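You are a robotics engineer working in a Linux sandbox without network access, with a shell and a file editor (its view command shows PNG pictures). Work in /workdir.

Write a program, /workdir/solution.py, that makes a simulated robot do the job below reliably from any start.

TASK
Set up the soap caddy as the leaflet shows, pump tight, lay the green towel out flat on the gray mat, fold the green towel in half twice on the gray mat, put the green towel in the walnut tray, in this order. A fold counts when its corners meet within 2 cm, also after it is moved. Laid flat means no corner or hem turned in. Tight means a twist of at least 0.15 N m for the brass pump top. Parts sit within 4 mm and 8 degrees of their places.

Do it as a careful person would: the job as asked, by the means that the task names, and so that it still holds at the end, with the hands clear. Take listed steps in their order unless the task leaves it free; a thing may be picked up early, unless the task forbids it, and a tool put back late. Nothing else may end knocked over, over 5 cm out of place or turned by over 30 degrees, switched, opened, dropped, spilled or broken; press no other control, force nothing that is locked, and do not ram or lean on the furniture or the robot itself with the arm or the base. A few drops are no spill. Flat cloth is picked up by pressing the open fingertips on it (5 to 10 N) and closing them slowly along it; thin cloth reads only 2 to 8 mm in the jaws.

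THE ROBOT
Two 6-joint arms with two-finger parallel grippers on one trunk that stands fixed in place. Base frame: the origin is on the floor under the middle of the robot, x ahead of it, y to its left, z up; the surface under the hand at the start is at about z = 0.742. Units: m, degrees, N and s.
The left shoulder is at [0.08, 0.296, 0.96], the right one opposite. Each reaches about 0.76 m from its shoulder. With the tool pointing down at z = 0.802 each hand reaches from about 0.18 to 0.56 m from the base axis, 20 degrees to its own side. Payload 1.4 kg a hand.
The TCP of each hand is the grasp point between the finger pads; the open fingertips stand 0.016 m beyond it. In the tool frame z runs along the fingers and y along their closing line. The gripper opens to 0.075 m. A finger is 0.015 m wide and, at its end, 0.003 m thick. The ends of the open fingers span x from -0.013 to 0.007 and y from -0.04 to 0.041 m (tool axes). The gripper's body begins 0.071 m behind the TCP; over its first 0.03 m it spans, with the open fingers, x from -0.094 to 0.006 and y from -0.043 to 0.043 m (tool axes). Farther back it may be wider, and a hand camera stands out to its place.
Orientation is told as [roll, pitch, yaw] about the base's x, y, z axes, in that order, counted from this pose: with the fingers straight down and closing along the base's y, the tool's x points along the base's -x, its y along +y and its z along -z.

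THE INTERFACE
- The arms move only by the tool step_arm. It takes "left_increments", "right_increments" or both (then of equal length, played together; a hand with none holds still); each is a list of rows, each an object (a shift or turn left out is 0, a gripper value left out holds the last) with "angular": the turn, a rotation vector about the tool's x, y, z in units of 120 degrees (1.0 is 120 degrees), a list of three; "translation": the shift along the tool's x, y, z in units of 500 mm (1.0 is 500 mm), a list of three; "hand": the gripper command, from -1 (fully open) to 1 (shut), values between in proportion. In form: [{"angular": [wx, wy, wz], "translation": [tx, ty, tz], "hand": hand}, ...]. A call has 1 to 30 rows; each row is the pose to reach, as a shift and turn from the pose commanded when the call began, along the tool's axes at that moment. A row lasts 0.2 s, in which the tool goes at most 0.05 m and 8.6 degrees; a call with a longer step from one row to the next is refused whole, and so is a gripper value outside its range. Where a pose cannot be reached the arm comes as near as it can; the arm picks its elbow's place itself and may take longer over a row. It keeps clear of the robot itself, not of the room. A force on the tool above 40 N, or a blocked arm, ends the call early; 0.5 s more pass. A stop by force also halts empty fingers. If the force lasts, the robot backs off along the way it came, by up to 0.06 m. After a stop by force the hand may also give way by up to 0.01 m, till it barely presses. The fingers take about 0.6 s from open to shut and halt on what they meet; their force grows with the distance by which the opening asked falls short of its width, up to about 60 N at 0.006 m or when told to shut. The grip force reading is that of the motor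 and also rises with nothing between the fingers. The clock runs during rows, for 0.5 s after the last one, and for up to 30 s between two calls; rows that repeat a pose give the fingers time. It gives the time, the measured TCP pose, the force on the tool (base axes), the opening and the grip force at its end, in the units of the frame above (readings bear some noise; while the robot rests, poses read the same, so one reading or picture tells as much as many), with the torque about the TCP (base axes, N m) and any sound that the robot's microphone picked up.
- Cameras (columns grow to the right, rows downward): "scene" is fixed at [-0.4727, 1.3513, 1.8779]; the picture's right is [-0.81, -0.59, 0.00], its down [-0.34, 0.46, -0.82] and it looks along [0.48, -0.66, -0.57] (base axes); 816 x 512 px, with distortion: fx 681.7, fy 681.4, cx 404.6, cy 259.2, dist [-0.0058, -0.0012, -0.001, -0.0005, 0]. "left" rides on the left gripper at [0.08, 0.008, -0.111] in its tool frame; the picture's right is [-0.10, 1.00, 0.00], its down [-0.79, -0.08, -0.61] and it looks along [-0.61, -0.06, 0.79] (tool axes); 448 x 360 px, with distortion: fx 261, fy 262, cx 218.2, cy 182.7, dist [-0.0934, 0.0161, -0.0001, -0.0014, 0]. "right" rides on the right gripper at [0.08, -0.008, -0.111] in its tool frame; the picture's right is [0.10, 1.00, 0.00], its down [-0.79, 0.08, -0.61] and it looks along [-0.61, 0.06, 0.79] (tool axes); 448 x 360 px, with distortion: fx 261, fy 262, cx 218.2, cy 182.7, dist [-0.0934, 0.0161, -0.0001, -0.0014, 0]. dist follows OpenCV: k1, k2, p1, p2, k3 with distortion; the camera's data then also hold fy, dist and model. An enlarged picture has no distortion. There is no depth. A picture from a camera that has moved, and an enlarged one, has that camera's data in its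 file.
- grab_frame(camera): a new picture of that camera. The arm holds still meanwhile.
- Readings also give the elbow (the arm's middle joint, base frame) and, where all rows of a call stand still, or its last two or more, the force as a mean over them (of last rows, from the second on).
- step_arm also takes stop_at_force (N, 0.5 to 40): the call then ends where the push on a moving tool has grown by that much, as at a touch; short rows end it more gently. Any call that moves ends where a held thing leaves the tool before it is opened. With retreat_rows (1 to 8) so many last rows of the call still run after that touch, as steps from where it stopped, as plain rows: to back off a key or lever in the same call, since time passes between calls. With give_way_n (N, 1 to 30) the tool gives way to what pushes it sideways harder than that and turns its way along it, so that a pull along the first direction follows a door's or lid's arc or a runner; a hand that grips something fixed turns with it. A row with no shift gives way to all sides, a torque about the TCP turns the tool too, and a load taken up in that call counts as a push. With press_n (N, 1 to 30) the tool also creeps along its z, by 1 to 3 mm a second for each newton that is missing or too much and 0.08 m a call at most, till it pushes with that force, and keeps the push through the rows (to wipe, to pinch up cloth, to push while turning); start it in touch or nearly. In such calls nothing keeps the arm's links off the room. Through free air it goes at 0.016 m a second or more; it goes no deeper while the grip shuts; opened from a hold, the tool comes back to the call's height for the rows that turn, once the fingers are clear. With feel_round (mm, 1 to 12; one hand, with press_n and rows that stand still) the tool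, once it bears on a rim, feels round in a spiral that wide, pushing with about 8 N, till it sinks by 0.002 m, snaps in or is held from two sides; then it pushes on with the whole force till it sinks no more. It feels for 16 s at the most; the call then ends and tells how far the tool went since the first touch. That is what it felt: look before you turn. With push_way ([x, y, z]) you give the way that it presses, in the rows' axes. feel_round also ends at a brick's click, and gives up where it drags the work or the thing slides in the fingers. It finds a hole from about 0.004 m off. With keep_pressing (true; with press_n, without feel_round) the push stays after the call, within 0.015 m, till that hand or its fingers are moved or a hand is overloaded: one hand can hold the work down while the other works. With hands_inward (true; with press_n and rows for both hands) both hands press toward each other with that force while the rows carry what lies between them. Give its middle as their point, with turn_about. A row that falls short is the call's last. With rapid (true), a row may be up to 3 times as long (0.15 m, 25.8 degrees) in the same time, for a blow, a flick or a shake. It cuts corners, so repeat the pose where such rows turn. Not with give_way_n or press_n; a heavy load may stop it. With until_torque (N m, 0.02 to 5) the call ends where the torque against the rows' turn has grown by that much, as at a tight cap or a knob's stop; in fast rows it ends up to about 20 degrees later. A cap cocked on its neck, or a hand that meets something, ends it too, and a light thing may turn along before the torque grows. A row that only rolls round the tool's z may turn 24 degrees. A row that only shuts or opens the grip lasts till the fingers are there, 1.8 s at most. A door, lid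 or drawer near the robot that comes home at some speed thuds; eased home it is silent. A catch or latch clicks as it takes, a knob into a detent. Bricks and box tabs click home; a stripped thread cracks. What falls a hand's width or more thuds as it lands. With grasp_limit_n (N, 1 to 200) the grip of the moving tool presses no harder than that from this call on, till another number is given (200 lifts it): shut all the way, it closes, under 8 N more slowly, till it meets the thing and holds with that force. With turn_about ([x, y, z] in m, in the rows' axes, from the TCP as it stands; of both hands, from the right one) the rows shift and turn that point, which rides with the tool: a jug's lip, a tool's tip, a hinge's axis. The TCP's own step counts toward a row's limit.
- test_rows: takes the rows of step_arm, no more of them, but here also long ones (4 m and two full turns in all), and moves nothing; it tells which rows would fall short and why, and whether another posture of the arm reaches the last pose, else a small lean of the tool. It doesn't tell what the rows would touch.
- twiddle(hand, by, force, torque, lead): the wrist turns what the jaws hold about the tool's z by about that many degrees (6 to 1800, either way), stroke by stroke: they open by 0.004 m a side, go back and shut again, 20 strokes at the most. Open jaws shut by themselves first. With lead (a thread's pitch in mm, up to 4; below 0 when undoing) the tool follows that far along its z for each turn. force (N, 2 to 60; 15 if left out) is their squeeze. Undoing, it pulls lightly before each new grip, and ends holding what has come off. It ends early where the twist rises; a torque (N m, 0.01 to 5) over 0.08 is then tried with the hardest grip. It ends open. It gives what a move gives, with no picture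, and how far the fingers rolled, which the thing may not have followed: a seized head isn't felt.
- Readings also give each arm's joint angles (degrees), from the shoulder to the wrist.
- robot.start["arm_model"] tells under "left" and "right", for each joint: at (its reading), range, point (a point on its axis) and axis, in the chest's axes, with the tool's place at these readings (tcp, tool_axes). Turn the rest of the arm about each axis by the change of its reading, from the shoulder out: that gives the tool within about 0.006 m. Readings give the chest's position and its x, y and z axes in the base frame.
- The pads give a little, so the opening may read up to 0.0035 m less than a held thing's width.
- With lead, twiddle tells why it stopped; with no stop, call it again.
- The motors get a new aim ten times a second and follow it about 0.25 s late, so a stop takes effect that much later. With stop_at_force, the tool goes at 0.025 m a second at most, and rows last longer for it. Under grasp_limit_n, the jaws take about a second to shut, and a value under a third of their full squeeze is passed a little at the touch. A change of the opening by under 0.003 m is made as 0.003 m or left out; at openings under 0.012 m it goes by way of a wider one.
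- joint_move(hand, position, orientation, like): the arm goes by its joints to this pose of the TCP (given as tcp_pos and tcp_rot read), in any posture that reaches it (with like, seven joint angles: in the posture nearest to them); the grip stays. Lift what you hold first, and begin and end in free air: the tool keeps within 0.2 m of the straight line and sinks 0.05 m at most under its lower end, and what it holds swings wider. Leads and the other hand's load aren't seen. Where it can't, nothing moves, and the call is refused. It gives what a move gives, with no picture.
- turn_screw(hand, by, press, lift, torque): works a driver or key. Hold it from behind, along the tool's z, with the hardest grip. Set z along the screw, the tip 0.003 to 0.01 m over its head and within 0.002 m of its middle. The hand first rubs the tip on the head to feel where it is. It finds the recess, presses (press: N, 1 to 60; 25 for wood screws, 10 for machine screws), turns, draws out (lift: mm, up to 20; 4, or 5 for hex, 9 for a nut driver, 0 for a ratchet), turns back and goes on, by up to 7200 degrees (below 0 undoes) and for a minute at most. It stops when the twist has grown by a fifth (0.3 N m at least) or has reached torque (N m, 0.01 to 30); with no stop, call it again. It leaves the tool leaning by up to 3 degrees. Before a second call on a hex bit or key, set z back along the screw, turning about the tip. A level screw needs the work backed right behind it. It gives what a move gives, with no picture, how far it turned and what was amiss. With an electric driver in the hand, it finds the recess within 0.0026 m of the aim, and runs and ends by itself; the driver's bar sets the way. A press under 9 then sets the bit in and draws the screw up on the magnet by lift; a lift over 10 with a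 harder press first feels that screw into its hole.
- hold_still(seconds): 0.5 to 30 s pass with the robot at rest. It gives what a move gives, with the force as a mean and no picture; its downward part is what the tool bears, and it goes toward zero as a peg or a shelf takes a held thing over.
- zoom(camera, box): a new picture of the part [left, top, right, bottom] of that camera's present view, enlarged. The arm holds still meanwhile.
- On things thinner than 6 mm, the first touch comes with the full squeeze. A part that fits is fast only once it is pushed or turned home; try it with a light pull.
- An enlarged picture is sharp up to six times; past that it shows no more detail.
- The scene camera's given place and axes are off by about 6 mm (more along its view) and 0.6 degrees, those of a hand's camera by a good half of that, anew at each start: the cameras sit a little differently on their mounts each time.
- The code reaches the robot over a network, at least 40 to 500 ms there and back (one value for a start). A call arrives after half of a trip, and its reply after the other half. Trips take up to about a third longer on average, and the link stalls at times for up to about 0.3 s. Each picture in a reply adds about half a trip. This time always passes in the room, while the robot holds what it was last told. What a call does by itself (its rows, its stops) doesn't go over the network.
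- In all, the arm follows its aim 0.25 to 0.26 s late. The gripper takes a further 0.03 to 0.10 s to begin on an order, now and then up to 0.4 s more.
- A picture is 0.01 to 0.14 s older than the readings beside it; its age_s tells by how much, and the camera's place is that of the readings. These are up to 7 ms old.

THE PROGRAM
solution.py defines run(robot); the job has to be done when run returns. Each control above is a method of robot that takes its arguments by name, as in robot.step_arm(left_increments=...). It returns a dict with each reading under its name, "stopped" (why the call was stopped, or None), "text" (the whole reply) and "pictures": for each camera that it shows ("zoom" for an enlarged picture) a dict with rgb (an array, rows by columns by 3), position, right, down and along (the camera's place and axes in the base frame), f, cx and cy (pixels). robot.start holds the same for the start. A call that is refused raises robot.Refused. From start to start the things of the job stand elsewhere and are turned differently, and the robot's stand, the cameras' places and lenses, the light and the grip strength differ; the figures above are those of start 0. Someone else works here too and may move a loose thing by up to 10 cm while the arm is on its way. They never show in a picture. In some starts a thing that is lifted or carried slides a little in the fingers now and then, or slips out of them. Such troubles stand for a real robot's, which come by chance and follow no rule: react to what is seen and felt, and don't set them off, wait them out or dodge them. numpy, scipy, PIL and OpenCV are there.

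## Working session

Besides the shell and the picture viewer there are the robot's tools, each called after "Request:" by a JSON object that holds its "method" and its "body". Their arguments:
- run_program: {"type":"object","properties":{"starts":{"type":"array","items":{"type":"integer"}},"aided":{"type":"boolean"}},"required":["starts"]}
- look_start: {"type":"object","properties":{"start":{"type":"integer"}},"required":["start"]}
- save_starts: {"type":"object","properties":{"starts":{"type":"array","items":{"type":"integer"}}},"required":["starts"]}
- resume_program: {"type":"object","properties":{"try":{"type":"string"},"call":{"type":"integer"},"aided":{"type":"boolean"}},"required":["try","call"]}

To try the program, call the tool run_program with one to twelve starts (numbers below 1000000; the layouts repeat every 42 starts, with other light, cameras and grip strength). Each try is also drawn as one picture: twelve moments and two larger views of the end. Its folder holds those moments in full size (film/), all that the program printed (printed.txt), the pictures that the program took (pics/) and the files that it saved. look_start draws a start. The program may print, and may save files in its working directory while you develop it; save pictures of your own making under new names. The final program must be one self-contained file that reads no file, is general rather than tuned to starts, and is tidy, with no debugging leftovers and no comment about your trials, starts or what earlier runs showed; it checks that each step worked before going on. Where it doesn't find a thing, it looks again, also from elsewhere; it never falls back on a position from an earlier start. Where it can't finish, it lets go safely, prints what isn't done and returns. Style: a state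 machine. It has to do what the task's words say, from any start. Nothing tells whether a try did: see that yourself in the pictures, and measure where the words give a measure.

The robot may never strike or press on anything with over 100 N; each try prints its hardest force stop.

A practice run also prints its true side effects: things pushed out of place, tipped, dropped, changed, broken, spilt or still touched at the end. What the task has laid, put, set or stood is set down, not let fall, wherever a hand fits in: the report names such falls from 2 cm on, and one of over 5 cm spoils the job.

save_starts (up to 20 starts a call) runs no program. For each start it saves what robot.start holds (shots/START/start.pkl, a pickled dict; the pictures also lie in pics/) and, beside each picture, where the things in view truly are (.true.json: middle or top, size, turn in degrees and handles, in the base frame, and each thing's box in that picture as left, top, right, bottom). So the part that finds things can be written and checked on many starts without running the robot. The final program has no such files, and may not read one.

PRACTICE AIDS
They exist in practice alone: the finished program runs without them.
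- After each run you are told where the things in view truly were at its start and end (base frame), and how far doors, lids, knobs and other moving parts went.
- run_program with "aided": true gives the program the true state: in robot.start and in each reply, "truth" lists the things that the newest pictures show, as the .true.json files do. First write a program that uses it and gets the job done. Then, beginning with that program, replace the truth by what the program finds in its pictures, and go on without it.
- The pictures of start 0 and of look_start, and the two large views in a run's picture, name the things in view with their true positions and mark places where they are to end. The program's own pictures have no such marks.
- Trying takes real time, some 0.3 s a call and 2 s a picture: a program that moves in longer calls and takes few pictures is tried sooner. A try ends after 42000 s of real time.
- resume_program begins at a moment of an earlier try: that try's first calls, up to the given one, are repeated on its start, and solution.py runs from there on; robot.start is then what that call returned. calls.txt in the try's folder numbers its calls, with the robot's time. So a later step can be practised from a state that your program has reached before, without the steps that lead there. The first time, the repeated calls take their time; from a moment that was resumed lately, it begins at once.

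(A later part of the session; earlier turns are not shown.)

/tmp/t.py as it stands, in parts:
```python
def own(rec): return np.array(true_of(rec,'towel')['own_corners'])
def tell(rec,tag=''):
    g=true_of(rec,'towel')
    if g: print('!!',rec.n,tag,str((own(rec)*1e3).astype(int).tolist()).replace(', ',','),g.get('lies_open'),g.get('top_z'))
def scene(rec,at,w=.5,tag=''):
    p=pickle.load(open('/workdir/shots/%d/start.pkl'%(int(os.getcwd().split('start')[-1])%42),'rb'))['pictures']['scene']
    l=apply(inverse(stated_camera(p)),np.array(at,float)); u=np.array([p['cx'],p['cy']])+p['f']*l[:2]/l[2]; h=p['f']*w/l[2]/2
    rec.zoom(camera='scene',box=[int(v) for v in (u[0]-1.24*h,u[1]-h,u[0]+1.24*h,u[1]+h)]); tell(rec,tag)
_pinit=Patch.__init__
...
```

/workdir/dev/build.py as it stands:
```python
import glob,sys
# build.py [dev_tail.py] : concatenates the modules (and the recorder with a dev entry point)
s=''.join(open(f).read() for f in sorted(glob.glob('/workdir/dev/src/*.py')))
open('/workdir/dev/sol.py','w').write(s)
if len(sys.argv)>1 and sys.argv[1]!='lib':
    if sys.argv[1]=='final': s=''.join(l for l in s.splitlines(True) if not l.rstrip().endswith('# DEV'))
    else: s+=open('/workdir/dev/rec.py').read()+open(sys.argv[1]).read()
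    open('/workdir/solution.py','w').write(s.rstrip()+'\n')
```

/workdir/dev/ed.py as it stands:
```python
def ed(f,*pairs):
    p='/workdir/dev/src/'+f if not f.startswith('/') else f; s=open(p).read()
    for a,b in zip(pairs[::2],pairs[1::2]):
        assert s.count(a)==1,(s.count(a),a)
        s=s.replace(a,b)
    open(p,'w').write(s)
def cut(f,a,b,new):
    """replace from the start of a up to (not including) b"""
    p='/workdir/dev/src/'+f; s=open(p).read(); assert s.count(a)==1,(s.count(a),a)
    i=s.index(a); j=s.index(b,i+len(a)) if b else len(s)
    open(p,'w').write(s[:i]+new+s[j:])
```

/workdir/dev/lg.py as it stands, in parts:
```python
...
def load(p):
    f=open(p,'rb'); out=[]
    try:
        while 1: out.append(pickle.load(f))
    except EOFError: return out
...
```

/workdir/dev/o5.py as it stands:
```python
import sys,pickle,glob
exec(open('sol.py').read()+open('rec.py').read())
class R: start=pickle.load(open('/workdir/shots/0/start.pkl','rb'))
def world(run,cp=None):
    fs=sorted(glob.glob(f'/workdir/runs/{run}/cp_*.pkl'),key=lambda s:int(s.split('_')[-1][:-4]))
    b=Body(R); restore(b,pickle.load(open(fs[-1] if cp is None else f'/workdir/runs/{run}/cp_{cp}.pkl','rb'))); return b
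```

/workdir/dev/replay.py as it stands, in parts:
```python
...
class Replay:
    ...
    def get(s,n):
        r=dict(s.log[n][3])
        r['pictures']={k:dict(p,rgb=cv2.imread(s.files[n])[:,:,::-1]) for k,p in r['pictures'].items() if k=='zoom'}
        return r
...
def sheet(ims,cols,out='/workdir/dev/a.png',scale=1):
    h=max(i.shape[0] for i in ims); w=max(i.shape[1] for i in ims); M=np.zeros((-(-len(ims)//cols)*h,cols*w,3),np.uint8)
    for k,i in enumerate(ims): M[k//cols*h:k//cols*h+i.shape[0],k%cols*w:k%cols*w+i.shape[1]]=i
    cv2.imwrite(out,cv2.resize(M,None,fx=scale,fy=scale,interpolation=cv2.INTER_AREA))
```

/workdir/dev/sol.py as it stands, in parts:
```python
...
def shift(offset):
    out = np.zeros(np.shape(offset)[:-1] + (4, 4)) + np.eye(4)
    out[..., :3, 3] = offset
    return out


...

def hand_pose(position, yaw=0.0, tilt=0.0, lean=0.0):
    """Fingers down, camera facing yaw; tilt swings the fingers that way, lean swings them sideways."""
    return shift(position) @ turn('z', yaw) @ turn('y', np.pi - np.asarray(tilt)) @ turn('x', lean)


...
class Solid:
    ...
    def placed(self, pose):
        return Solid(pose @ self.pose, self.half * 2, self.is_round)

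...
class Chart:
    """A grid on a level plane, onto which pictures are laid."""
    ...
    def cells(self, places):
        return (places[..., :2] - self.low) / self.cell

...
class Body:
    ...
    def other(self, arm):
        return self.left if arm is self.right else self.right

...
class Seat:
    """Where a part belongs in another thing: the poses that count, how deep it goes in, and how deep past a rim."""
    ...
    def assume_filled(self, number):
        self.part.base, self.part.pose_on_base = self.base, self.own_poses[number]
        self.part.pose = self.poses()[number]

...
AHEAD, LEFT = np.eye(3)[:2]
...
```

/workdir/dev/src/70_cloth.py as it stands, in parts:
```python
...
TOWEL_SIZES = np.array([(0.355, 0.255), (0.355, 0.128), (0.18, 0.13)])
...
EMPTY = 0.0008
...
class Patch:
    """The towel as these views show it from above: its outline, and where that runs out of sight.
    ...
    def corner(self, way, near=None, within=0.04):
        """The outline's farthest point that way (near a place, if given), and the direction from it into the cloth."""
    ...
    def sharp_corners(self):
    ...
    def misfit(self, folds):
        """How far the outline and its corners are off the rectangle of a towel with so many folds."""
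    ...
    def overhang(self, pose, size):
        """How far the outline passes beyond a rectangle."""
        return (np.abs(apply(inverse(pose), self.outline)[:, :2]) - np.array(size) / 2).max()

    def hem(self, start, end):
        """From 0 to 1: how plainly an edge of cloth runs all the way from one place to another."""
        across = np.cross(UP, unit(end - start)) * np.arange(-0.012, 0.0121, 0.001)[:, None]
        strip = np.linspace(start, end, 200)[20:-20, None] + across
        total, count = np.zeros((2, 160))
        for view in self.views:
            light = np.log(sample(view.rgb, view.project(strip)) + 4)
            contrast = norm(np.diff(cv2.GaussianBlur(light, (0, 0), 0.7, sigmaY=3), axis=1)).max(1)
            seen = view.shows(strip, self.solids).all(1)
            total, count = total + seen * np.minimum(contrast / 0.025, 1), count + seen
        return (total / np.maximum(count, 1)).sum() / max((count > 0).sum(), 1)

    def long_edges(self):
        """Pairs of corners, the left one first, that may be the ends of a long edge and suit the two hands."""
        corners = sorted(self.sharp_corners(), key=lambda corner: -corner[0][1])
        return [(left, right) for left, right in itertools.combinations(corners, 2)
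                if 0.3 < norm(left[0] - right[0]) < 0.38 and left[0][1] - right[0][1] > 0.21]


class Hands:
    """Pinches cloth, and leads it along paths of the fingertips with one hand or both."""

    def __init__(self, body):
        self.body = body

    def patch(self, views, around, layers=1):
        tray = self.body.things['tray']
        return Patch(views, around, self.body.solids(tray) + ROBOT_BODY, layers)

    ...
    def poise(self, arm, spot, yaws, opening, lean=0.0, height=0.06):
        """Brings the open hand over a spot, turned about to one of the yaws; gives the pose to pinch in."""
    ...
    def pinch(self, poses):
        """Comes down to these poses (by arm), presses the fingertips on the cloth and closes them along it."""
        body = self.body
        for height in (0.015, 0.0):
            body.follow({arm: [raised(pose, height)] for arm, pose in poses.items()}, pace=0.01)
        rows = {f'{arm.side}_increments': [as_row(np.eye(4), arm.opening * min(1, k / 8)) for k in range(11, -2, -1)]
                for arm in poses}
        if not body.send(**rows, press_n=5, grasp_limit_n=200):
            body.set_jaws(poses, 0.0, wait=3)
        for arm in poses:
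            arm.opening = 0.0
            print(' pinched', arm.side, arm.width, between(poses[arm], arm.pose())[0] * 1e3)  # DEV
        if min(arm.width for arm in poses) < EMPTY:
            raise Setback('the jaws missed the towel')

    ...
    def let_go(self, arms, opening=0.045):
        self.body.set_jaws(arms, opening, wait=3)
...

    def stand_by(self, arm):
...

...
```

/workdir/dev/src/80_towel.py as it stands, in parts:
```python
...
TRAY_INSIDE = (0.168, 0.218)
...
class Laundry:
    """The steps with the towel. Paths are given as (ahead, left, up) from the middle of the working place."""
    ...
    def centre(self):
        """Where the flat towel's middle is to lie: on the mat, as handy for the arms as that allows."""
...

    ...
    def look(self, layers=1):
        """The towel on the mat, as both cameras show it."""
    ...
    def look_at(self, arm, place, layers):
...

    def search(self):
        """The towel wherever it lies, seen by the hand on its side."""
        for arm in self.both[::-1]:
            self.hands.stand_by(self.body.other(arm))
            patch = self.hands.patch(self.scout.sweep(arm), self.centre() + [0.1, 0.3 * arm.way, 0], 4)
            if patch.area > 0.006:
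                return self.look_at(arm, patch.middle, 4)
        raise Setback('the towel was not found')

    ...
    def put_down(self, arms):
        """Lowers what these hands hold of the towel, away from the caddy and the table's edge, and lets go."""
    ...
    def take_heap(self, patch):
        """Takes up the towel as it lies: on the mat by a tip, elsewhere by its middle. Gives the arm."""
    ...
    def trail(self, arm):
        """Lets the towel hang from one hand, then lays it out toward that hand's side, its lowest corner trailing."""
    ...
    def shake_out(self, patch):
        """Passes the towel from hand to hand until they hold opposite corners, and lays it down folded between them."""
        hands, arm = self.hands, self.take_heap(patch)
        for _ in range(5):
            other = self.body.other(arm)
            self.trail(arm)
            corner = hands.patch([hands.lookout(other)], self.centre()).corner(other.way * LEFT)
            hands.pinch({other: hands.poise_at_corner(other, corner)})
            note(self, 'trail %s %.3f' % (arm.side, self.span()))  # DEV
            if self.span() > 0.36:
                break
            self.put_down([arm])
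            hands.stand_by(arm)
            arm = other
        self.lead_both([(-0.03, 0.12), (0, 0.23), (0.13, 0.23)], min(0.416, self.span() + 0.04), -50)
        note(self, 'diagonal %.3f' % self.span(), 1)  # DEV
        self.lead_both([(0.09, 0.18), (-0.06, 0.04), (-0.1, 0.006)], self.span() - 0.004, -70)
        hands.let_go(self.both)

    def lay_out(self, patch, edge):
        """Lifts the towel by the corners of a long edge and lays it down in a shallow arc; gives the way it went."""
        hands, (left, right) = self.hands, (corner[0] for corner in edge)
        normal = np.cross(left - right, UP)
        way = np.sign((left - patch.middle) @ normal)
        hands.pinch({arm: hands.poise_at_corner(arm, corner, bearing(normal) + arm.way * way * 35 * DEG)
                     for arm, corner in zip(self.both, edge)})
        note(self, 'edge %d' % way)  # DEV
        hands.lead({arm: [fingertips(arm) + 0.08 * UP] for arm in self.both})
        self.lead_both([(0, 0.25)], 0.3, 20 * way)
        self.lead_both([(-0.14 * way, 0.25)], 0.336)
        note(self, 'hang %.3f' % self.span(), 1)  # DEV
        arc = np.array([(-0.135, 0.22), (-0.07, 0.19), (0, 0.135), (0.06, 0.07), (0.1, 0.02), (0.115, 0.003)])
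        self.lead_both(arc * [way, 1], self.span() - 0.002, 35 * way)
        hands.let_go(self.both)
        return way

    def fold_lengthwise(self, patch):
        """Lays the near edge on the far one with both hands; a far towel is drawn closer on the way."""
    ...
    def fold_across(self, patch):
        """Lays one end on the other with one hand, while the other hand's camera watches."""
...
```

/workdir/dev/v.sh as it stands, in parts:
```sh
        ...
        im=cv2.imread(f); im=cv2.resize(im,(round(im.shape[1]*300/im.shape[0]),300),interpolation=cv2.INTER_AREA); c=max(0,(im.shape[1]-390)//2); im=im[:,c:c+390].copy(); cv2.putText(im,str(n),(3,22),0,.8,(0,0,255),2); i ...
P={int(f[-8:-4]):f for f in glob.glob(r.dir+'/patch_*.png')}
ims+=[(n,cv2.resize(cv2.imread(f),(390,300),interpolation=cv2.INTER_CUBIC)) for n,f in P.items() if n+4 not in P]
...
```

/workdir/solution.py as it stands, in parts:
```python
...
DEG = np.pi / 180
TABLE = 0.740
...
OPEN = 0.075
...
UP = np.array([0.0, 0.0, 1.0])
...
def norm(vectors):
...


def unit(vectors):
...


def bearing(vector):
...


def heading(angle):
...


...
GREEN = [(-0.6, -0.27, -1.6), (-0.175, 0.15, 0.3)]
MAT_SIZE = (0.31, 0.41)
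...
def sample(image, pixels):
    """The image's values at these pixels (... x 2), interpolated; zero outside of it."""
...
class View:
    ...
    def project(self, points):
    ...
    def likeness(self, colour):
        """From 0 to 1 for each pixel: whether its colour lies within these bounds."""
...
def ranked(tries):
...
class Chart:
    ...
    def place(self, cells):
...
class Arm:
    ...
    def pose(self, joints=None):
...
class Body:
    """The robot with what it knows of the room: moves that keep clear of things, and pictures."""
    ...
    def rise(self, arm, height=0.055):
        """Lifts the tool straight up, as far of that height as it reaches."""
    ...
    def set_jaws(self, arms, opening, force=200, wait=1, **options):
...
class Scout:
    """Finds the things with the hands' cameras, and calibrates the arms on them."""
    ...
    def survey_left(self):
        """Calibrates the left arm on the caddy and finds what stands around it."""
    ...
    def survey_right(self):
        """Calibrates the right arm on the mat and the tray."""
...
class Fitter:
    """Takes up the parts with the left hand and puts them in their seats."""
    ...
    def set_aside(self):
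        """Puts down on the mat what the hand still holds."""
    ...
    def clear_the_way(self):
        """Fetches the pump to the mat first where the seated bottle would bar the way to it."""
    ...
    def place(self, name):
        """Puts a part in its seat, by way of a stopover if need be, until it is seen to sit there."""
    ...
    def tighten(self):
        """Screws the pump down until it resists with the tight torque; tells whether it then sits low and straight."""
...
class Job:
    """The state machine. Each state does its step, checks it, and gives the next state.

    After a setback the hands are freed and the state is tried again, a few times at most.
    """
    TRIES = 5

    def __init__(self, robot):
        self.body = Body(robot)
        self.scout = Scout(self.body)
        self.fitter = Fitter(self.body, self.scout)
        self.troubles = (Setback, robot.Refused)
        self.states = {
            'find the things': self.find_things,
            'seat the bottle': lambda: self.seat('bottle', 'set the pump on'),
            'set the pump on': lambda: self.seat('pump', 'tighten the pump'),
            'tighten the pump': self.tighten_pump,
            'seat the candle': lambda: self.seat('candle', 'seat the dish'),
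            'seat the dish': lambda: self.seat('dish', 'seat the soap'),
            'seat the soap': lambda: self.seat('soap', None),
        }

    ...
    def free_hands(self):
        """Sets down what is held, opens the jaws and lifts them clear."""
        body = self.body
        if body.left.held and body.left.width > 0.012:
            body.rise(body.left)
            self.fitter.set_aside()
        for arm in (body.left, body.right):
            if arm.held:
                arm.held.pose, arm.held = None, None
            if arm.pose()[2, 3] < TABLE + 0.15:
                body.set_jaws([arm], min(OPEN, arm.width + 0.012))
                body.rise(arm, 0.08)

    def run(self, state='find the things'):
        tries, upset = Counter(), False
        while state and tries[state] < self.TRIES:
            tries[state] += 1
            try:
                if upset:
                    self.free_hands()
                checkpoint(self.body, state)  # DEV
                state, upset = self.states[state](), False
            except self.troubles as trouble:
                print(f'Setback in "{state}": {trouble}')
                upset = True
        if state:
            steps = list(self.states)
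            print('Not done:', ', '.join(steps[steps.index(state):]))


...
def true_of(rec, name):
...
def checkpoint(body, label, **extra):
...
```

```bash
cd /workdir/dev && cat > src/90_job.py <<'E'
# ---------------------------------------------------------------- the job

class Job:
    """The state machine. Each state does its step, checks it, and gives the next state.

    The steps with the towel are checked by the state that looks at it. After a setback the hands
    are freed and the step is tried again, a limited number of times.
    """
    LOOK = 'look at the towel'

    def __init__(self, robot):
        self.body = Body(robot)
        self.scout = Scout(self.body)
        self.fitter = Fitter(self.body, self.scout)
        self.laundry = Laundry(self.body, self.scout)
        self.troubles = (Setback, robot.Refused)
        self.towel, self.edge, self.lays, self.folds = None, None, [], 0
        self.caddy_states = {
            'find the things': self.find_things,
            'seat the bottle': lambda: self.seat('bottle', 'set the pump on'),
            'set the pump on': lambda: self.seat('pump', 'tighten the pump'),
            'tighten the pump': self.tighten_pump,
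            'seat the candle': lambda: self.seat('candle', 'seat the dish'),
            'seat the dish': lambda: self.seat('dish', 'seat the soap'),
            'seat the soap': lambda: self.seat('soap', 'find the tray'),
            'find the tray': self.find_tray,
        }
        self.towel_states = {
            self.LOOK: self.look_at_towel,
            'shake the towel out': self.shake_out,
            'lay the towel flat': self.lay_flat,
            'fold the towel': self.fold,
            'put the towel in the tray': self.stow,
        }

    def find_things(self):
        self.scout.survey_left()
        return 'seat the bottle'

    def seat(self, name, following):
        if name == 'bottle':
            self.fitter.clear_the_way()
        self.fitter.place(name)
        return following

    def tighten_pump(self):
        return 'seat the candle' if self.fitter.tighten() else 'set the pump on'

    def find_tray(self):
        self.scout.survey_right()
        return self.LOOK

    def look_at_towel(self):
        """Checks the last step with the towel and chooses the one that it needs next."""
        towel = self.towel = self.laundry.locate(2 ** self.folds)
        note(self.laundry, 'look f%d a%.2f %s mis %.0f over %.0f' % (self.folds, towel.area / TOWEL_SIZES[self.folds].prod(), (towel.size * 1e3).round(), towel.misfit(self.folds) * 1e3, towel.overhang(self.laundry.mat.pose, MAT_SIZE) * 1e3), 2)  # DEV
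        if towel.misfit(self.folds) < 0.012 and towel.overhang(self.laundry.mat.pose, MAT_SIZE) < 0.01:
            return 'fold the towel' if self.folds < 2 else 'put the towel in the tray'
        self.edge = towel.best_edge(self.lays[-1] if self.lays else 0)
        stuck = self.folds or len(self.lays) > 4 or self.lays and towel.area < 0.7 * TOWEL_SIZES[0].prod()
        return 'shake the towel out' if stuck or not self.edge else 'lay the towel flat'

    def shake_out(self):
        self.lays, self.folds = [], 0
        self.laundry.shake_out(self.towel)
        return self.LOOK

    def lay_flat(self):
        self.lays.append(self.towel.facing(self.edge))
        self.laundry.lay_out(self.edge, self.lays[-1])
        return self.LOOK

    def fold(self):
        (self.laundry.fold_across if self.folds else self.laundry.fold_lengthwise)(self.towel)
        self.folds += 1
        return self.LOOK

    def stow(self):
        self.laundry.stow(self.towel)
        towel = self.laundry.look_at(self.body.right, self.laundry.tray.centre(), 4)
        note(self.laundry, 'tray %s mis %.0f over %.0f' % ((towel.size * 1e3).round(), towel.misfit(2) * 1e3, towel.overhang(self.laundry.tray.pose, TRAY_INSIDE) * 1e3), 2)  # DEV
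        return None

    def free_hands(self):
        """Sets down what is held, opens the jaws and lifts them clear."""
        body = self.body
        if body.left.held and body.left.width > 0.012:
            body.rise(body.left)
            self.fitter.set_aside()
        pinching = [arm for arm in self.laundry.both if self.towel and not arm.opening and arm.width > EMPTY]
        if pinching:
            self.laundry.put_down(pinching)
        for arm in (body.left, body.right):
            if arm.held:
                arm.held.pose, arm.held = None, None
            if arm.pose()[2, 3] < TABLE + 0.15:
                body.set_jaws([arm], min(OPEN, arm.width + 0.012))
                body.rise(arm, 0.08)

    def run(self, state='find the things'):
        states, tries, upset = {**self.caddy_states, **self.towel_states}, Counter(), False
        while state and tries[state] < (5 if state in self.caddy_states else LOOKS):
            tries[state] += 1
            try:
                if upset:
                    self.free_hands()
                checkpoint(self.body, state, lays=self.lays, folds=self.folds)  # DEV
                state, upset = states[state](), False
            except self.troubles as trouble:
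                print(f'Setback in "{state}": {trouble}')
                state, upset = state if state in self.caddy_states else self.LOOK, True
        if state:
            steps = list(states)
            print('Not done:', ', '.join(steps[steps.index(state):]))


def run(robot):
    Job(robot).run()
E
python - <<'E'
from ed import *
cut('70_cloth.py','    def long_edges(self):','class Hands:','''    def facing(self, edge):
        """1 if the edge between a left and a right corner bounds the towel's far side, -1 if its near one."""
        (left, _), (right, _) = edge
        return 1 if (left - self.middle) @ np.cross(left - right, UP) > 0 else -1

    def best_edge(self, shunned):
        """The left and right corners of a long edge that lies free, rather not facing the shunned way; or None."""
        merits = [(None, 0.55)]
        for edge in itertools.combinations(sorted(self.sharp_corners(), key=lambda corner: -corner[0][1]), 2):
            (left, _), (right, _) = edge
            lack = TOWEL_SIZES[0, 0] - norm(left - right)
            if -0.02 < lack < 0.055 and left[1] - right[1] > 0.21:
                merits.append((edge, self.hem(left, right) - 6 * abs(lack) - 0.1 * (self.facing(edge) == shunned)))
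                print(' edge', left * 1e3, right * 1e3, round(lack * 1e3), round(self.hem(left, right), 2))  # DEV
        return ranked(merits)[0][0]


''')
ed('70_cloth.py','''            light = np.log(sample(view.rgb, view.project(strip)) + 4)
            contrast = norm(np.diff(cv2.GaussianBlur(light, (0, 0), 0.7, sigmaY=3), axis=1)).max(1)
''','''            light = np.log(sample(view.rgb, view.project(strip)) + 4)
            contrast = norm(np.diff(cv2.GaussianBlur(light, (0, 0), 0.7, sigmaY=3), axis=1)).max(1) / 0.025
            contrast += np.ptp(sample(view.likeness(GREEN), view.project(strip)), axis=1) > 0.8
''','np.minimum(contrast / 0.025, 1)','np.minimum(contrast, 1)')
ed('80_towel.py','''    def lay_out(self, patch, edge):
        """Lifts the towel by the corners of a long edge and lays it down in a shallow arc; gives the way it went."""
        hands, (left, right) = self.hands, (corner[0] for corner in edge)
        normal = np.cross(left - right, UP)
        way = np.sign((left - patch.middle) @ normal)
''','''    def lay_out(self, edge, way):
        """Lifts the towel by the corners of a long edge and lays it down in a shallow arc, ahead (1) or back (-1)."""
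        hands, normal = self.hands, np.cross(edge[0][0] - edge[1][0], UP)
''','''        hands.let_go(self.both)
        return way
''','''        hands.let_go(self.both)
''')
E
cat >> x.py <<'E'
LOOKS=9
def note(s,tag,level=0):
    rec=s.body.robot; g=true_of(rec,'towel'); t=''
    if g:
        c=own(rec); t=str(((c-s.centre())*1e3).astype(int).tolist()).replace(' ','')+' %.2f'%g['lies_open']
        if tag.startswith('look f1'): t=str(((c[[0,1]]-c[[3,2]])*np.sign(c[0,2]-c[3,2])*1e3)[np.argsort(-c[:2,1]),:2].round().astype(int).tolist())
        if tag.startswith(('look f2','tray')):
            u=unit((c.mean(0)-g['centre'])*[1,1,0]); sg=np.sign(u[1]); u=heading(bearing(u)+sg*35*DEG); d=(c[np.argsort(c[:,2])]-c.mean(0))*1e3
            t='out %s far %s spread %.0f'%((d@u).round(),(d@np.cross(u,UP)*sg).round(),cdist(d[:,:2],d[:,:2]).max())
        if tag.startswith('look f0'): print(t); t='%.2f'%g['lies_open']
    print('!!' if level>1 else '--',rec.n,tag,t)
    if level==1: scene(rec,s.centre()+.08*UP,.5)
E
python - <<'E'
from ed import *
ed('/workdir/dev/x.py','u[1]+h)]); tell(rec,tag)','u[1]+h)])')
E
cat > t_towel.py <<'E'
def main(rec):
    j=Job(rec); j.scout.survey_left(); j.run('find the tray')
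E
cat > mk.sh <<'E'
cd /workdir/dev; cat x.py $1 > /tmp/t.py; python build.py /tmp/t.py; python -m py_compile ../solution.py
E
sh mk.sh t_towel.py; python - <<'E'
import json,glob
for s in range(40):
    T={}
    for f in glob.glob(f'/workdir/shots/{s}/pics/*.true.json'):
        d=json.load(open(f)); d=d if isinstance(d,list) else d.get('things',d)
        for t in d: T[t['name']]=t
    print(s,T['gray mat']['top'][:2],end='; ')
E
```

```text
0 [0.355, 0.005]; 1 [0.355, 0.055]; 2 [0.405, 0.055]; 3 [0.355, 0.105]; 4 [0.405, 0.105]; 5 [0.505, 0.005]; 6 [0.455, -0.045]; 7 [0.405, 0.055]; 8 [0.355, 0.005]; 9 [0.355, 0.055]; 10 [0.355, 0.105]; 11 [0.455, 0.105]; 12 [0.405, 0.005]; 13 [0.355, 0.005]; 14 [0.505, 0.005]; 15 [0.505, 0.005]; 16 [0.355, 0.005]; 17 [0.355, 0.105]; 18 [0.405, -0.095]; 19 [0.355, 0.155]; 20 [0.405, 0.005]; 21 [0.505, 0.005]; 22 [0.455, -0.045]; 23 [0.405, 0.005]; 24 [0.455, -0.045]; 25 [0.405, 0.105]; 26 [0.405, 0.005]; 27 [0.355, 0.105]; 28 [0.405, 0.005]; 29 [0.355, 0.105]; 30 [0.455, 0.155]; 31 [0.505, 0.005]; 32 [0.455, 0.055]; 33 [0.505, 0.005]; 34 [0.405, 0.005]; 35 [0.455, -0.045]; 36 [0.455, 0.055]; 37 [0.355, -0.045]; 38 [0.505, 0.005]; 39 [0.355, 0.155]; 
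```

Request:
{"method": "run_program", "body": {"starts": [0,5], "aided": true}}

```text
start 0: the program ran to its end; ended at 109 s after 62 calls; force stops 0; side effects: none; picture: runs/049_start0/film.png
truly, at the start (base frame, m): square soap bottle middle [0.246, 0.501, 0.785], turned -20.0 degrees; votive candle middle [0.324, 0.486, 0.765], turned -176.0 degrees; soap dish middle [0.208, 0.345, 0.749], turned -14.0 degrees; guest soap middle [0.222, 0.265, 0.751], turned 6.0 degrees; brass pump top middle [0.443, 0.532, 0.755], turned -149.0 degrees; green towel middle [0.533, -0.331, 0.759], its own corners [[0.515, -0.233, 0.743], [0.481, -0.344, 0.743], [0.479, -0.415, 0.763], [0.588, -0.232, 0.743]], 34% lying open; gray mat top [0.355, 0.005, 0.742], turned -90.0 degrees; walnut tray top [0.293, -0.38, 0.746], turned -101.0 degrees; marble soap caddy middle [0.35, 0.31, 0.751], turned -90.0 degrees; pump stand middle [0.399, 0.433, 0.76], turned -90.0 degrees; soap caddy leaflet middle [0.685, 0.189, 0.873], turned -96.0 degrees; walnut tray middle [0.293, -0.38, 0.751], turned -101.0 degrees
truly, at the end (base frame, m): square soap bottle middle [0.246, 0.501, 0.785], turned -20.0 degrees; votive candle middle [0.324, 0.486, 0.765], turned -176.0 degrees; soap dish middle [0.208, 0.345, 0.749], turned -14.0 degrees; guest soap middle [0.222, 0.265, 0.751], turned 6.0 degrees; brass pump top middle [0.443, 0.532, 0.755], turned -149.0 degrees; green towel middle [0.533, -0.331, 0.759], its own corners [[0.515, -0.233, 0.743], [0.481, -0.344, 0.743], [0.479, -0.415, 0.763], [0.588, -0.232, 0.743]], 34% lying open; gray mat top [0.355, 0.005, 0.742], turned -90.0 degrees; walnut tray top [0.293, -0.38, 0.746], turned -101.0 degrees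; marble soap caddy middle [0.35, 0.31, 0.751], turned -90.0 degrees; walnut tray middle [0.293, -0.38, 0.751], turned -101.0 degrees; pump stand middle [0.399, 0.433, 0.76], turned -90.0 degrees; soap caddy leaflet middle [0.685, 0.189, 0.873], turned -96.0 degrees
EXC AttributeError("'Laundry' object has no attribute 'locate'") [('run', 2330), ('look_at_towel', 2277)]

start 5: the program ran to its end; ended at 136 s after 62 calls; force stops 0; side effects: none; picture: runs/049_start5/film.png
truly, at the start (base frame, m): square soap bottle middle [0.437, 0.489, 0.785], turned 96.0 degrees; votive candle middle [0.353, 0.336, 0.765], turned -108.0 degrees; soap dish middle [0.349, 0.428, 0.749], turned 1.0 degrees; guest soap middle [0.365, 0.246, 0.751], turned 7.0 degrees; brass pump top middle [0.701, 0.358, 0.755], turned -171.0 degrees; green towel middle [0.707, -0.348, 0.759], its own corners [[0.738, -0.268, 0.743], [0.652, -0.336, 0.743], [0.642, -0.389, 0.78], [0.781, -0.262, 0.743]], 32% lying open; gray mat top [0.505, 0.005, 0.742], turned -90.0 degrees; walnut tray top [0.417, -0.347, 0.746], turned -83.0 degrees; pump stand middle [0.549, 0.433, 0.76], turned -90.0 degrees; marble soap caddy middle [0.5, 0.31, 0.751], turned -90.0 degrees; walnut tray middle [0.417, -0.347, 0.751], turned -83.0 degrees
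truly, at the end (base frame, m): square soap bottle middle [0.437, 0.489, 0.785], turned 96.0 degrees; votive candle middle [0.353, 0.336, 0.765], turned -108.0 degrees; soap dish middle [0.349, 0.428, 0.749], turned 1.0 degrees; guest soap middle [0.365, 0.246, 0.751], turned 7.0 degrees; brass pump top middle [0.701, 0.358, 0.755], turned -171.0 degrees; green towel middle [0.707, -0.348, 0.759], its own corners [[0.738, -0.268, 0.743], [0.652, -0.336, 0.743], [0.642, -0.389, 0.78], [0.781, -0.262, 0.743]], 32% lying open; gray mat top [0.505, 0.005, 0.742], turned -90.0 degrees; walnut tray top [0.417, -0.347, 0.746], turned -83.0 degrees; walnut tray middle [0.417, -0.347, 0.751], turned -83.0 degrees; marble soap caddy middle [0.5, 0.31, 0.751], turned -90.0 degrees; pump stand middle [0.549, 0.433, 0.76], turned -90.0 degrees
EXC AttributeError("'Laundry' object has no attribute 'locate'") [('run', 2330), ('look_at_towel', 2277)]
```

```bash
cd /workdir/dev && python - <<'E'
from ed import *
ed('80_towel.py','''    def search(self):
        """The towel wherever it lies, seen by the hand on its side."""
        for arm''','''    def locate(self, layers):
        """The towel wherever it lies: on the mat, else as the hand on its side of the table sees it."""
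        patch = self.look(layers)
        if patch.area > 0.006 and abs(patch.middle[1] - self.centre()[1]) < 0.15:
            return patch
        for arm''')
E
python build.py lib; cat > dry.py <<'E'
exec(open('o5.py').read())
import io,contextlib
note=lambda *a:None
def poly_patch(P):
    P=np.array(P)
    def votes(s,views,colour,solids=()):
        m=np.zeros(s.points.shape[:2],np.uint8); cv2.fillPoly(m,[np.round(s.cells(P)).astype(np.int32)],1); return m*1.,np.ones(m.shape)
    Chart.votes=votes; return Patch([],P.mean(0),[])
def rect(c,l,w): return [c+[sx*w/2,sy*l/2,0] for sx,sy in ((1,1),(1,-1),(-1,-1),(-1,1))]
def drive(s,paths,**k):
    for a,p in paths.items(): a.joints=np.array(p[-1]); a.width=max(a.opening,.004)
    return True
Body.drive=drive
def send(s,**k):
    for a in (s.left,s.right):
        if a.side+'_increments' in k: a.width=.004
    return True
Body.send=send; Body.picture=lambda s,a,*k:None; Hands.drift=lambda *a:np.zeros(3)
def make(mx,my):
    b=world('049_start0'); T=b.things; d=np.array([mx,my,0])-T['mat'].pose[:3,3]*[1,1,0]
    for t in T.values(): t.pose=shift(d)@t.pose
    T['leaflet'].pose=shift([mx+.2,my+.18,TABLE])
    b.unseen['right']=b.unseen['right'].placed(shift(d))
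    for n in ('bottle','pump','candle','dish','soap'): Seat(T,n).assume_filled(0)
    l=Laundry(b,Scout(b)); l.hands.stand_by(b.left); l.hands.stand_by(b.right); return b,l
def seen(P): p=poly_patch(P); Hands.patch=lambda *a:p; return p
def shake(l,arm):
    c=l.centre(); l.hands.stand_by(l.body.other(arm)); l.hands.pinch({arm:l.hands.poise(arm,c+[0,.1*arm.way,0],[0],.05)}); l.take_heap=lambda p:arm
    y=(.19 if arm.way>0 else -.26)-.405*arm.way; l.shake_out(seen([c+[-.04,y,0],c+[.05,y+.15*arm.way,0],c+[-.13,y+.15*arm.way,0]]))
def lay(l,way,ang):
    c=l.centre(); A=[c+[.125*way,.175,0],c+[.125*way,-.175,0]]
    if ang: A=[c+[-.1,.215,0],c+[.1,-.07,0]] if ang>0 else [c+[.1,.07,0],c+[-.1,-.215,0]]
    l.lay_out([(p,unit(c-.05*AHEAD*abs(ang)-p)) for p in A],way)
def heap(l):
    c=l.centre(); l.trail(l.take_heap(seen(rect(c+[.2,-.37,0],.2,.14))))
def stow(l): c=l.centre(); l.stow(seen(rect(np.array([SX(c),c[1]+(-.085 if c[1]>.02 else .085),.742]),.18,.13)))
SX=lambda c:c[0]+.05-np.clip(c[0]+.05-.42,0,.11)
steps=dict(heap=heap,shakeL=lambda l:shake(l,l.body.left),shakeR=lambda l:shake(l,l.body.right),layP=lambda l:lay(l,1,1),layM=lambda l:lay(l,1,-1),layF=lambda l:lay(l,1,0),layN=lambda l:lay(l,-1,0),
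 fold1=lambda l:l.fold_lengthwise([poly_patch(rect(l.centre(),.355,.255)),seen(rect(l.centre()+(SX(l.centre())-l.centre()[0]-.065)*AHEAD,.355,.255))][0]),fold2=lambda l:l.fold_across(seen(rect(np.array([SX(l.centre()),l.centre()[1],.742]),.355,.128))),stow=stow)
for m in [(.355,.155),(.355,-.045),(.405,-.095),(.455,.155),(.455,-.045),(.505,.005),(.455,.055)]:
    for n,f in steps.items():
        if len(sys.argv)>1 and n not in sys.argv: continue
        b,l=make(*m); o=io.StringIO()
        try:
            with contextlib.redirect_stdout(o):
                seen(rect(l.centre(),.3,.2)); l.look(); f(l); l.look()
            if len(sys.argv)>1: print(m,n,o.getvalue().replace('\n',' ').replace('course ','').replace('. ',' ').replace('  ',' '))
        except Setback as e: print(m,n,e,[(t.name,t.lineno) for t in traceback.extract_tb(e.__traceback__)[2:]])
E
export OMP_NUM_THREADS=1; time python dry.py
```

```text
real	0m59.559s
user	0m45.988s
sys	0m0.204s
```

```bash
cd /workdir/dev && export OMP_NUM_THREADS=1; python dry.py fold1 fold2 stow | sed -E 's/pinched (left|right) 0.004 \[[^]]*\]//g; s/(far|end) \[[^]]*\]//g; s/poise (left|right) \[[^]]*\]/P/g; s/left/L/g; s/right/R/g; s/ +/ /g'; sh mk.sh t_towel.py
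```

```text
(0.355, 0.155) fold1 P 1.7 [-90 10 -25.] P 0.3 [90 0 15.] L [ 0 -20.] R [ 0 10.] L [ 0 -20.] R [ 0 10.] L [ 0 -20.] R [ 0 10.]
(0.355, 0.155) fold2 P 0.0 [0 0 0.] L [0 0.] L [0 0.] L [0 0.]
(0.355, 0.155) stow P 0.1 [0 0 0.] 
(0.355, -0.045) fold1 P 0.2 [-90 0 0.] P 0.4 [90 0 -5.] L [0 0.] R [0 0.] L [0 0.] R [0 0.] L [0 0.] R [0 0.]
(0.355, -0.045) fold2 P 0.0 [0 0 0.] R [0 0.] R [ 0 20.] R [ 0 20.]
(0.355, -0.045) stow P 0.1 [0 0 0.] 
(0.405, -0.095) fold1 P 0.2 [-90 0 0.] P 0.6 [90 0 0.] L [0 0.] R [ 0 -10.] L [0 0.] R [ 0 -10.] L [0 0.] R [ 0 -10.]
(0.405, -0.095) fold2 P 0.0 [0 0 0.] R [0 0.] R [ 0 10.] R [ 0 10.]
(0.405, -0.095) stow P 0.1 [0 0 0.] 
(0.455, 0.155) fold1 P 0.8 [-90 0 0.] P 0.2 [90 0 0.] L [ 15 -20.] R [0 0.] L [ 0 -20.] R [ 0 10.] L [ 0 -20.] R [ 0 10.]
(0.455, 0.155) fold2 P 0.0 [0 0 0.] L [0 0.] L [0 0.] L [0 0.]
(0.455, 0.155) stow P 0.1 [0 0 0.] 
(0.455, -0.045) fold1 P 0.3 [-90 0 0.] P 0.4 [90 0 0.] L [0 0.] R [0 0.] L [0 0.] R [0 0.] L [0 0.] R [0 0.]
(0.455, -0.045) fold2 P 0.0 [0 0 0.] R [0 0.] R [ 0 20.] R [ 0 20.]
(0.455, -0.045) stow P 0.1 [0 0 0.] 
(0.505, 0.005) fold1 P 0.4 [-90 0 0.] P 0.4 [90 0 0.] L [0 0.] R [0 0.] L [0 0.] R [0 0.] L [0 0.] R [0 0.]
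(0.505, 0.005) fold2 P 0.0 [0 0 0.] R [0 0.] R [ 0 40.] R [ 0 40.]
(0.505, 0.005) stow P 0.2 [0 0 0.] 
(0.455, 0.055) fold1 P 0.5 [-90 0 0.] P 0.3 [90 0 0.] L [0 0.] R [0 0.] L [0 0.] R [0 0.] L [0 0.] R [0 0.]
(0.455, 0.055) fold2 P 0.0 [0 0 0.] L [0 0.] L [ 0 20.] L [ 0 20.]
(0.455, 0.055) stow P 0.1 [0 0 0.] 
```

Request:
{"method": "run_program", "body": {"starts": [0,5], "aided": true}}

```text
start 0: the program ran to its end; ended at 538 s after 267 calls; force stops 0; side effects: none; picture: runs/050_start0/film.png
truly, at the start (base frame, m): square soap bottle middle [0.246, 0.501, 0.785], turned -20.0 degrees; votive candle middle [0.324, 0.486, 0.765], turned -176.0 degrees; soap dish middle [0.208, 0.345, 0.749], turned -14.0 degrees; guest soap middle [0.222, 0.265, 0.751], turned 6.0 degrees; brass pump top middle [0.443, 0.532, 0.755], turned -149.0 degrees; green towel middle [0.533, -0.331, 0.759], its own corners [[0.515, -0.233, 0.743], [0.481, -0.344, 0.743], [0.479, -0.415, 0.763], [0.588, -0.232, 0.743]], 34% lying open; gray mat top [0.355, 0.005, 0.742], turned -90.0 degrees; walnut tray top [0.293, -0.38, 0.746], turned -101.0 degrees; marble soap caddy middle [0.35, 0.31, 0.751], turned -90.0 degrees; pump stand middle [0.399, 0.433, 0.76], turned -90.0 degrees; soap caddy leaflet middle [0.685, 0.189, 0.873], turned -96.0 degrees; walnut tray middle [0.293, -0.38, 0.751], turned -101.0 degrees
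truly, at the end (base frame, m): square soap bottle middle [0.246, 0.501, 0.785], turned -20.0 degrees; votive candle middle [0.324, 0.486, 0.765], turned -176.0 degrees; soap dish middle [0.208, 0.345, 0.749], turned -14.0 degrees; guest soap middle [0.222, 0.265, 0.751], turned 6.0 degrees; brass pump top middle [0.443, 0.532, 0.755], turned -149.0 degrees; green towel middle [0.3, -0.394, 0.759], its own corners [[0.37, -0.316, 0.749], [0.378, -0.332, 0.773], [0.376, -0.316, 0.76], [0.371, -0.317, 0.755]], 26% lying open; gray mat top [0.355, 0.005, 0.742], turned -90.0 degrees; walnut tray top [0.293, -0.38, 0.746], turned -101.0 degrees; walnut tray middle [0.293, -0.38, 0.751], turned -101.0 degrees; pump stand middle [0.399, 0.433, 0.76], turned -90.0 degrees; marble soap caddy middle [0.35, 0.31, 0.751], turned -90.0 degrees
!! 85 look f0 a0.27 [237. 154.] mis 117 over 243 0.34
Setback in "shake the towel out": the left hand cannot get at the towel
!! 123 look f0 a0.18 [155. 154.] mis 139 over 105 0.20
!! 188 look f0 a0.57 [436. 192.] mis 82 over 17 0.58
!! 211 look f0 a0.98 [361. 267.] mis 10 over -10 0.97
!! 235 look f1 a1.03 [362. 137.] mis 5 over -16 [[2, -4], [3, 6]]
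!! 252 look f2 a1.01 [180. 142.] mis 7 over -14 out [  4.   0.   5. -10.] far [-4. -2.  2.  4.] spread 16
!! 267 tray [176. 139.] mis 8 over -2 out [  4.   3.   5. -11.] far [-4. -3.  1.  6.] spread 18

start 5: the program ran to its end; ended at 1668 s after 594 calls; force stops 0; side effects: guest towel is still touched; picture: runs/050_start5/film.png
truly, at the start (base frame, m): square soap bottle middle [0.437, 0.489, 0.785], turned 96.0 degrees; votive candle middle [0.353, 0.336, 0.765], turned -108.0 degrees; soap dish middle [0.349, 0.428, 0.749], turned 1.0 degrees; guest soap middle [0.365, 0.246, 0.751], turned 7.0 degrees; brass pump top middle [0.701, 0.358, 0.755], turned -171.0 degrees; green towel middle [0.707, -0.348, 0.759], its own corners [[0.738, -0.268, 0.743], [0.652, -0.336, 0.743], [0.642, -0.389, 0.78], [0.781, -0.262, 0.743]], 32% lying open; gray mat top [0.505, 0.005, 0.742], turned -90.0 degrees; walnut tray top [0.417, -0.347, 0.746], turned -83.0 degrees; pump stand middle [0.549, 0.433, 0.76], turned -90.0 degrees; marble soap caddy middle [0.5, 0.31, 0.751], turned -90.0 degrees; walnut tray middle [0.417, -0.347, 0.751], turned -83.0 degrees
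truly, at the end (base frame, m): square soap bottle middle [0.437, 0.489, 0.785], turned 96.0 degrees; votive candle middle [0.353, 0.336, 0.765], turned -108.0 degrees; soap dish middle [0.349, 0.428, 0.749], turned 1.0 degrees; guest soap middle [0.365, 0.246, 0.751], turned 7.0 degrees; brass pump top middle [0.701, 0.358, 0.755], turned -171.0 degrees; green towel middle [0.485, 0.001, 0.748], its own corners [[0.459, -0.221, 0.747], [0.594, 0.076, 0.745], [0.392, 0.196, 0.753], [0.626, -0.032, 0.748]], 58% lying open; gray mat top [0.505, 0.005, 0.742], turned -90.0 degrees; walnut tray top [0.417, -0.347, 0.746], turned -83.0 degrees; marble soap caddy middle [0.5, 0.31, 0.751], turned -90.0 degrees; soap caddy leaflet middle [0.836, 0.071, 0.873], turned -86.0 degrees; pump stand middle [0.549, 0.433, 0.76], turned -90.0 degrees; walnut tray middle [0.417, -0.347, 0.751], turned -83.0 degrees
!! 85 look f0 a0.25 [221. 151.] mis 128 over 256 0.32
Setback in "shake the towel out": the towel slipped or caught on something
!! 102 look f0 a0.26 [200. 166.] mis 135 over 9 0.25
!! 183 look f0 a0.37 [234. 217.] mis 127 over 66 0.36
!! 306 look f0 a0.32 [227. 185.] mis 125 over 33 0.35
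!! 345 look f0 a0.57 [413. 226.] mis 101 over 10 0.59
!! 408 look f0 a0.54 [420. 188.] mis 91 over 6 0.55
!! 458 look f0 a0.51 [422. 186.] mis 87 over 8 0.51
!! 522 look f0 a0.44 [408. 195.] mis 103 over 2 0.46
!! 587 look f0 a0.58 [420. 217.] mis 89 over 10 0.60
Setback in "lay the towel flat": the jaws missed the towel
Not done: look at the towel, shake the towel out, lay the towel flat, fold the towel, put
```

```bash
cd /workdir/dev; grep -E '^(--|!!|Setback| edge)|\] ' ../runs/050_start5/out.txt | grep -v '^poise\|pinched\|drift' | sed -E 's/ course (left|right) \[[^]]*\]//g' | cut -c1-150 | head -70
```

```text
[[248,-270,1],[162,-338,1],[152,-391,38],[291,-264,1]] 0.32
!! 85 look f0 a0.25 [221. 151.] mis 128 over 256 0.32
   [93] right hand out of reach, approached as far as the arm can: row 1 (row 1: joint 3 at its end (1 is at the shoulder); short by 0.022 m and 7.0 d
Setback in "shake the towel out": the towel slipped or caught on something
[[-72,153,3],[-41,89,24],[-91,50,31],[38,189,3]] 0.25
!! 102 look f0 a0.26 [200. 166.] mis 135 over 9 0.25
poise right [435.  -70.6 742. ] 0.1 [65.9  0.   0. ]
-- 117 trail left 0.273 [[-29,168,99],[-24,46,3],[-58,-92,14],[44,43,17]] 0.29
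poise left [491.  29. 742.] 0.5 [-95.2   0.   10. ]
-- 130 trail right 0.303 [[-5,34,1],[33,-134,3],[-53,-277,103],[-49,6,3]] 0.31
poise right [491.5 -78.5 742. ] 0.7 [113.7   0.    0. ]
-- 143 trail left 0.279 [[-35,190,69],[-122,-30,3],[-13,-70,1],[8,1,25]] 0.34
poise left [486.2  14.2 742. ] 0.2 [-69.   0.  10.]
-- 156 trail right 0.280 [[-7,31,9],[33,-144,3],[-42,-273,51],[51,-144,3]] 0.25
poise right [461.7 -71.7 742. ] 0.5 [106.1   0.    0. ]
-- 169 trail left 0.274 [[-46,205,103],[-120,37,3],[-16,-91,14],[-69,70,3]] 0.30
-- 174 diagonal 0.417 [[-25,-54,3],[156,-243,16],[116,-219,195],[94,-207,15]] 0.26
== look at the towel call 179 t=470 cpu=82
[[-26,-48,4],[106,-271,5],[-105,-206,2],[66,-210,8]] 0.36
!! 183 look f0 a0.37 [234. 217.] mis 127 over 66 0.36
poise left [477.6 -45.  742. ] 0.6 [-87.1   0.   20. ]
-- 198 trail right 0.212 [[-31,-262,121],[-18,-109,16],[-12,-40,2],[-17,-102,24]] 0.20
poise right [460.4 -13.2 742. ] 0.2 [81.3  0.   5. ]
-- 211 trail left 0.213 [[-31,-14,3],[-43,159,32],[-127,172,16],[-56,163,44]] 0.23
poise left [527.9  11.5 742. ] 0.6 [-76.5   0.   20. ]
-- 224 trail right 0.280 [[-39,-261,92],[-5,-67,3],[43,14,18],[-35,-150,6]] 0.33
poise right [ 500.2 -113.2  742. ] 0.5 [97.9  0.   0. ]
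-- 237 trail left 0.321 [[9,-139,23],[-19,40,2],[-45,193,115],[-111,49,3]] 0.31
poise left [470.6  41.  742. ] 0.3 [-90.4   0.    0. ]
-- 250 trail right 0.305 [[-51,-272,113],[-82,-19,22],[-30,-16,3],[78,-109,10]] 0.32
-- 255 diagonal 0.419 [[-24,112,3],[71,184,183],[119,175,157],[132,141,12]] 0.24
== look at the towel call 260 t=720 cpu=99
[[-40,99,3],[-54,165,3],[-42,161,16],[119,151,9]] 0.35
!! 306 look f0 a0.32 [227. 185.] mis 125 over 33 0.35
poise right [505.  -4. 742.] 1.2 [-71.5   0.  -15. ]
-- 321 trail left 0.216 [[-19,40,3],[-111,95,17],[-37,62,4],[38,-11,14]] 0.26
poise left [512.7 106.4 742. ] 0.7 [-112.9    0.     0. ]
-- 335 trail right 0.372 [[-51,-140,3],[9,116,31],[-127,16,3],[-31,-242,115]] 0.42
-- 336 diagonal 0.398 [[94,-32,70],[104,226,226],[167,69,49],[130,-194,255]] 0.22
== look at the towel call 341 t=903 cpu=125
[[46,-36,8],[-117,220,4],[91,81,3],[-107,-195,3]] 0.59
!! 345 look f0 a0.57 [413. 226.] mis 101 over 10 0.59
 edge [374.7 218.5 747. ] [534.9 -39.  747. ] 52 0.49
 edge [579.7  80.  747. ] [ 383.7 -194.4  747. ] 18 0.61
poise right [435.2  22.8 742. ] 0.9 [98.  0. 25.]
-- 359 trail left 0.180 [[61,130,66],[0,208,7],[26,108,3],[-55,12,25]] 0.22
poise left [476.8  39.1 742. ] 0.3 [-83.3   0.    5. ]
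-- 372 trail right 0.302 [[-137,-177,3],[35,42,7],[-52,23,13],[-40,-255,126]] 0.36
poise right [394.3 -59.2 742. ] 0.2 [81.5  0.   0. ]
-- 385 trail left 0.268 [[-61,32,3],[-20,209,60],[-8,63,3],[-89,-78,15]] 0.34
poise left [463.7 101.4 742. ] 0.5 [-102.7    0.     0. ]
-- 398 trail right 0.367 [[-123,-180,3],[-12,120,8],[-68,-23,8],[-43,-274,100]] 0.36
-- 399 diagonal 0.398 [[128,-97,61],[123,219,197],[111,42,28],[125,-212,237]] 0.20
== look at the towel call 404 t=1105 cpu=135
[[86,-67,3],[-104,214,10],[35,62,6],[-99,-209,18]] 0.55
!! 408 look f0 a0.54 [420. 188.] mis 91 over 6 0.55
 edge [388.7 213.5 747. ] [571.2 -70.  747. ] 18 0.59
poise right [415.9  44.7 742. ] 1.1 [79.7  0.  30. ]
-- 422 trail left 0.172 [[14,106,8],[-75,196,3],[20,136,9],[-76,30,17]] 0.22
poise left [461.1  38.1 742. ] 0.1 [-69.2   0.    0. ]
-- 435 trail right 0.309 [[8,-75,23],[-45,52,13],[-109,29,13],[-45,-266,119]] 0.34
poise right [ 489.2 -177.4  742. ] 0.4 [78.7  0.   0. ]
-- 448 trail left 0.378 [[-39,-41,3],[-56,195,98],[-74,110,3],[9,-197,13]] 0.51
-- 449 diagonal 0.408 [[107,-60,44],[109,212,223],[143,93,64],[126,-217,207]] 0.18
== look at the towel call 454 t=1247 cpu=143
[[-12,-61,3],[-115,216,8],[70,86,3],[-105,-210,12]] 0.51
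!! 458 look f0 a0.51 [422. 186.] mis 87 over 8 0.51
 edge [557.7  84.  747. ] [ 387.7 -204.4  747. ] 20 0.52
poise right [376.5 -91.3 742. ] 0.4 [100.3   0.    0. ]
-- 473 trail left 0.299 [[-132,-82,3],[49,123,3],[-25,165,110],[-12,-64,4]] 0.38
```

```bash
cd /workdir/dev && cat > pv.py <<'E'
# pv.py cols scale run:a-b[:kinds] ... : patches (p: of lookouts, d: all), scene zooms (s), hand pictures (h)
from replay import *
ims=[]
for a in sys.argv[3:]:
    run,rg,*k=a.split(':'); k=k[0] if k else 'ps'; r=Replay(run); I=[]
    ok=lambda n:any(int(x.split('-')[0])<=n<=int(x.split('-')[-1]) for x in rg.split(','))
    for n,f in r.files.items():
        if ok(n) and ('s' if r.log[n][2]['camera']=='scene' else 'h') in k:
            im=cv2.imread(f); im=cv2.resize(im,(round(im.shape[1]*300/im.shape[0]),300),interpolation=cv2.INTER_AREA); c=max(0,(im.shape[1]-390)//2); im=im[:,c:c+390].copy(); cv2.putText(im,str(n),(3,22),0,.8,(0,0,255),2); I.append((n,im))
    P={int(f[-8:-4]):f for f in glob.glob(r.dir+'/patch_*.png')}
    high=lambda n:r.log[n][3]['pictures']['zoom']['position'][2]>1.0
    I+=[(n,cv2.resize(cv2.imread(f),(390,300),interpolation=cv2.INTER_CUBIC)) for n,f in P.items() if ok(n) and ('d' in k or 'p' in k and high(n) and not(n+4 in P and high(n+4)))]
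    ims+=[i for n,i in sorted(I,key=lambda e:e[0])]
sheet(ims,min(len(ims),int(sys.argv[1])),scale=float(sys.argv[2]))
E
python pv.py 7 .7 050_start5:100-345
```

```text
(no output)
```

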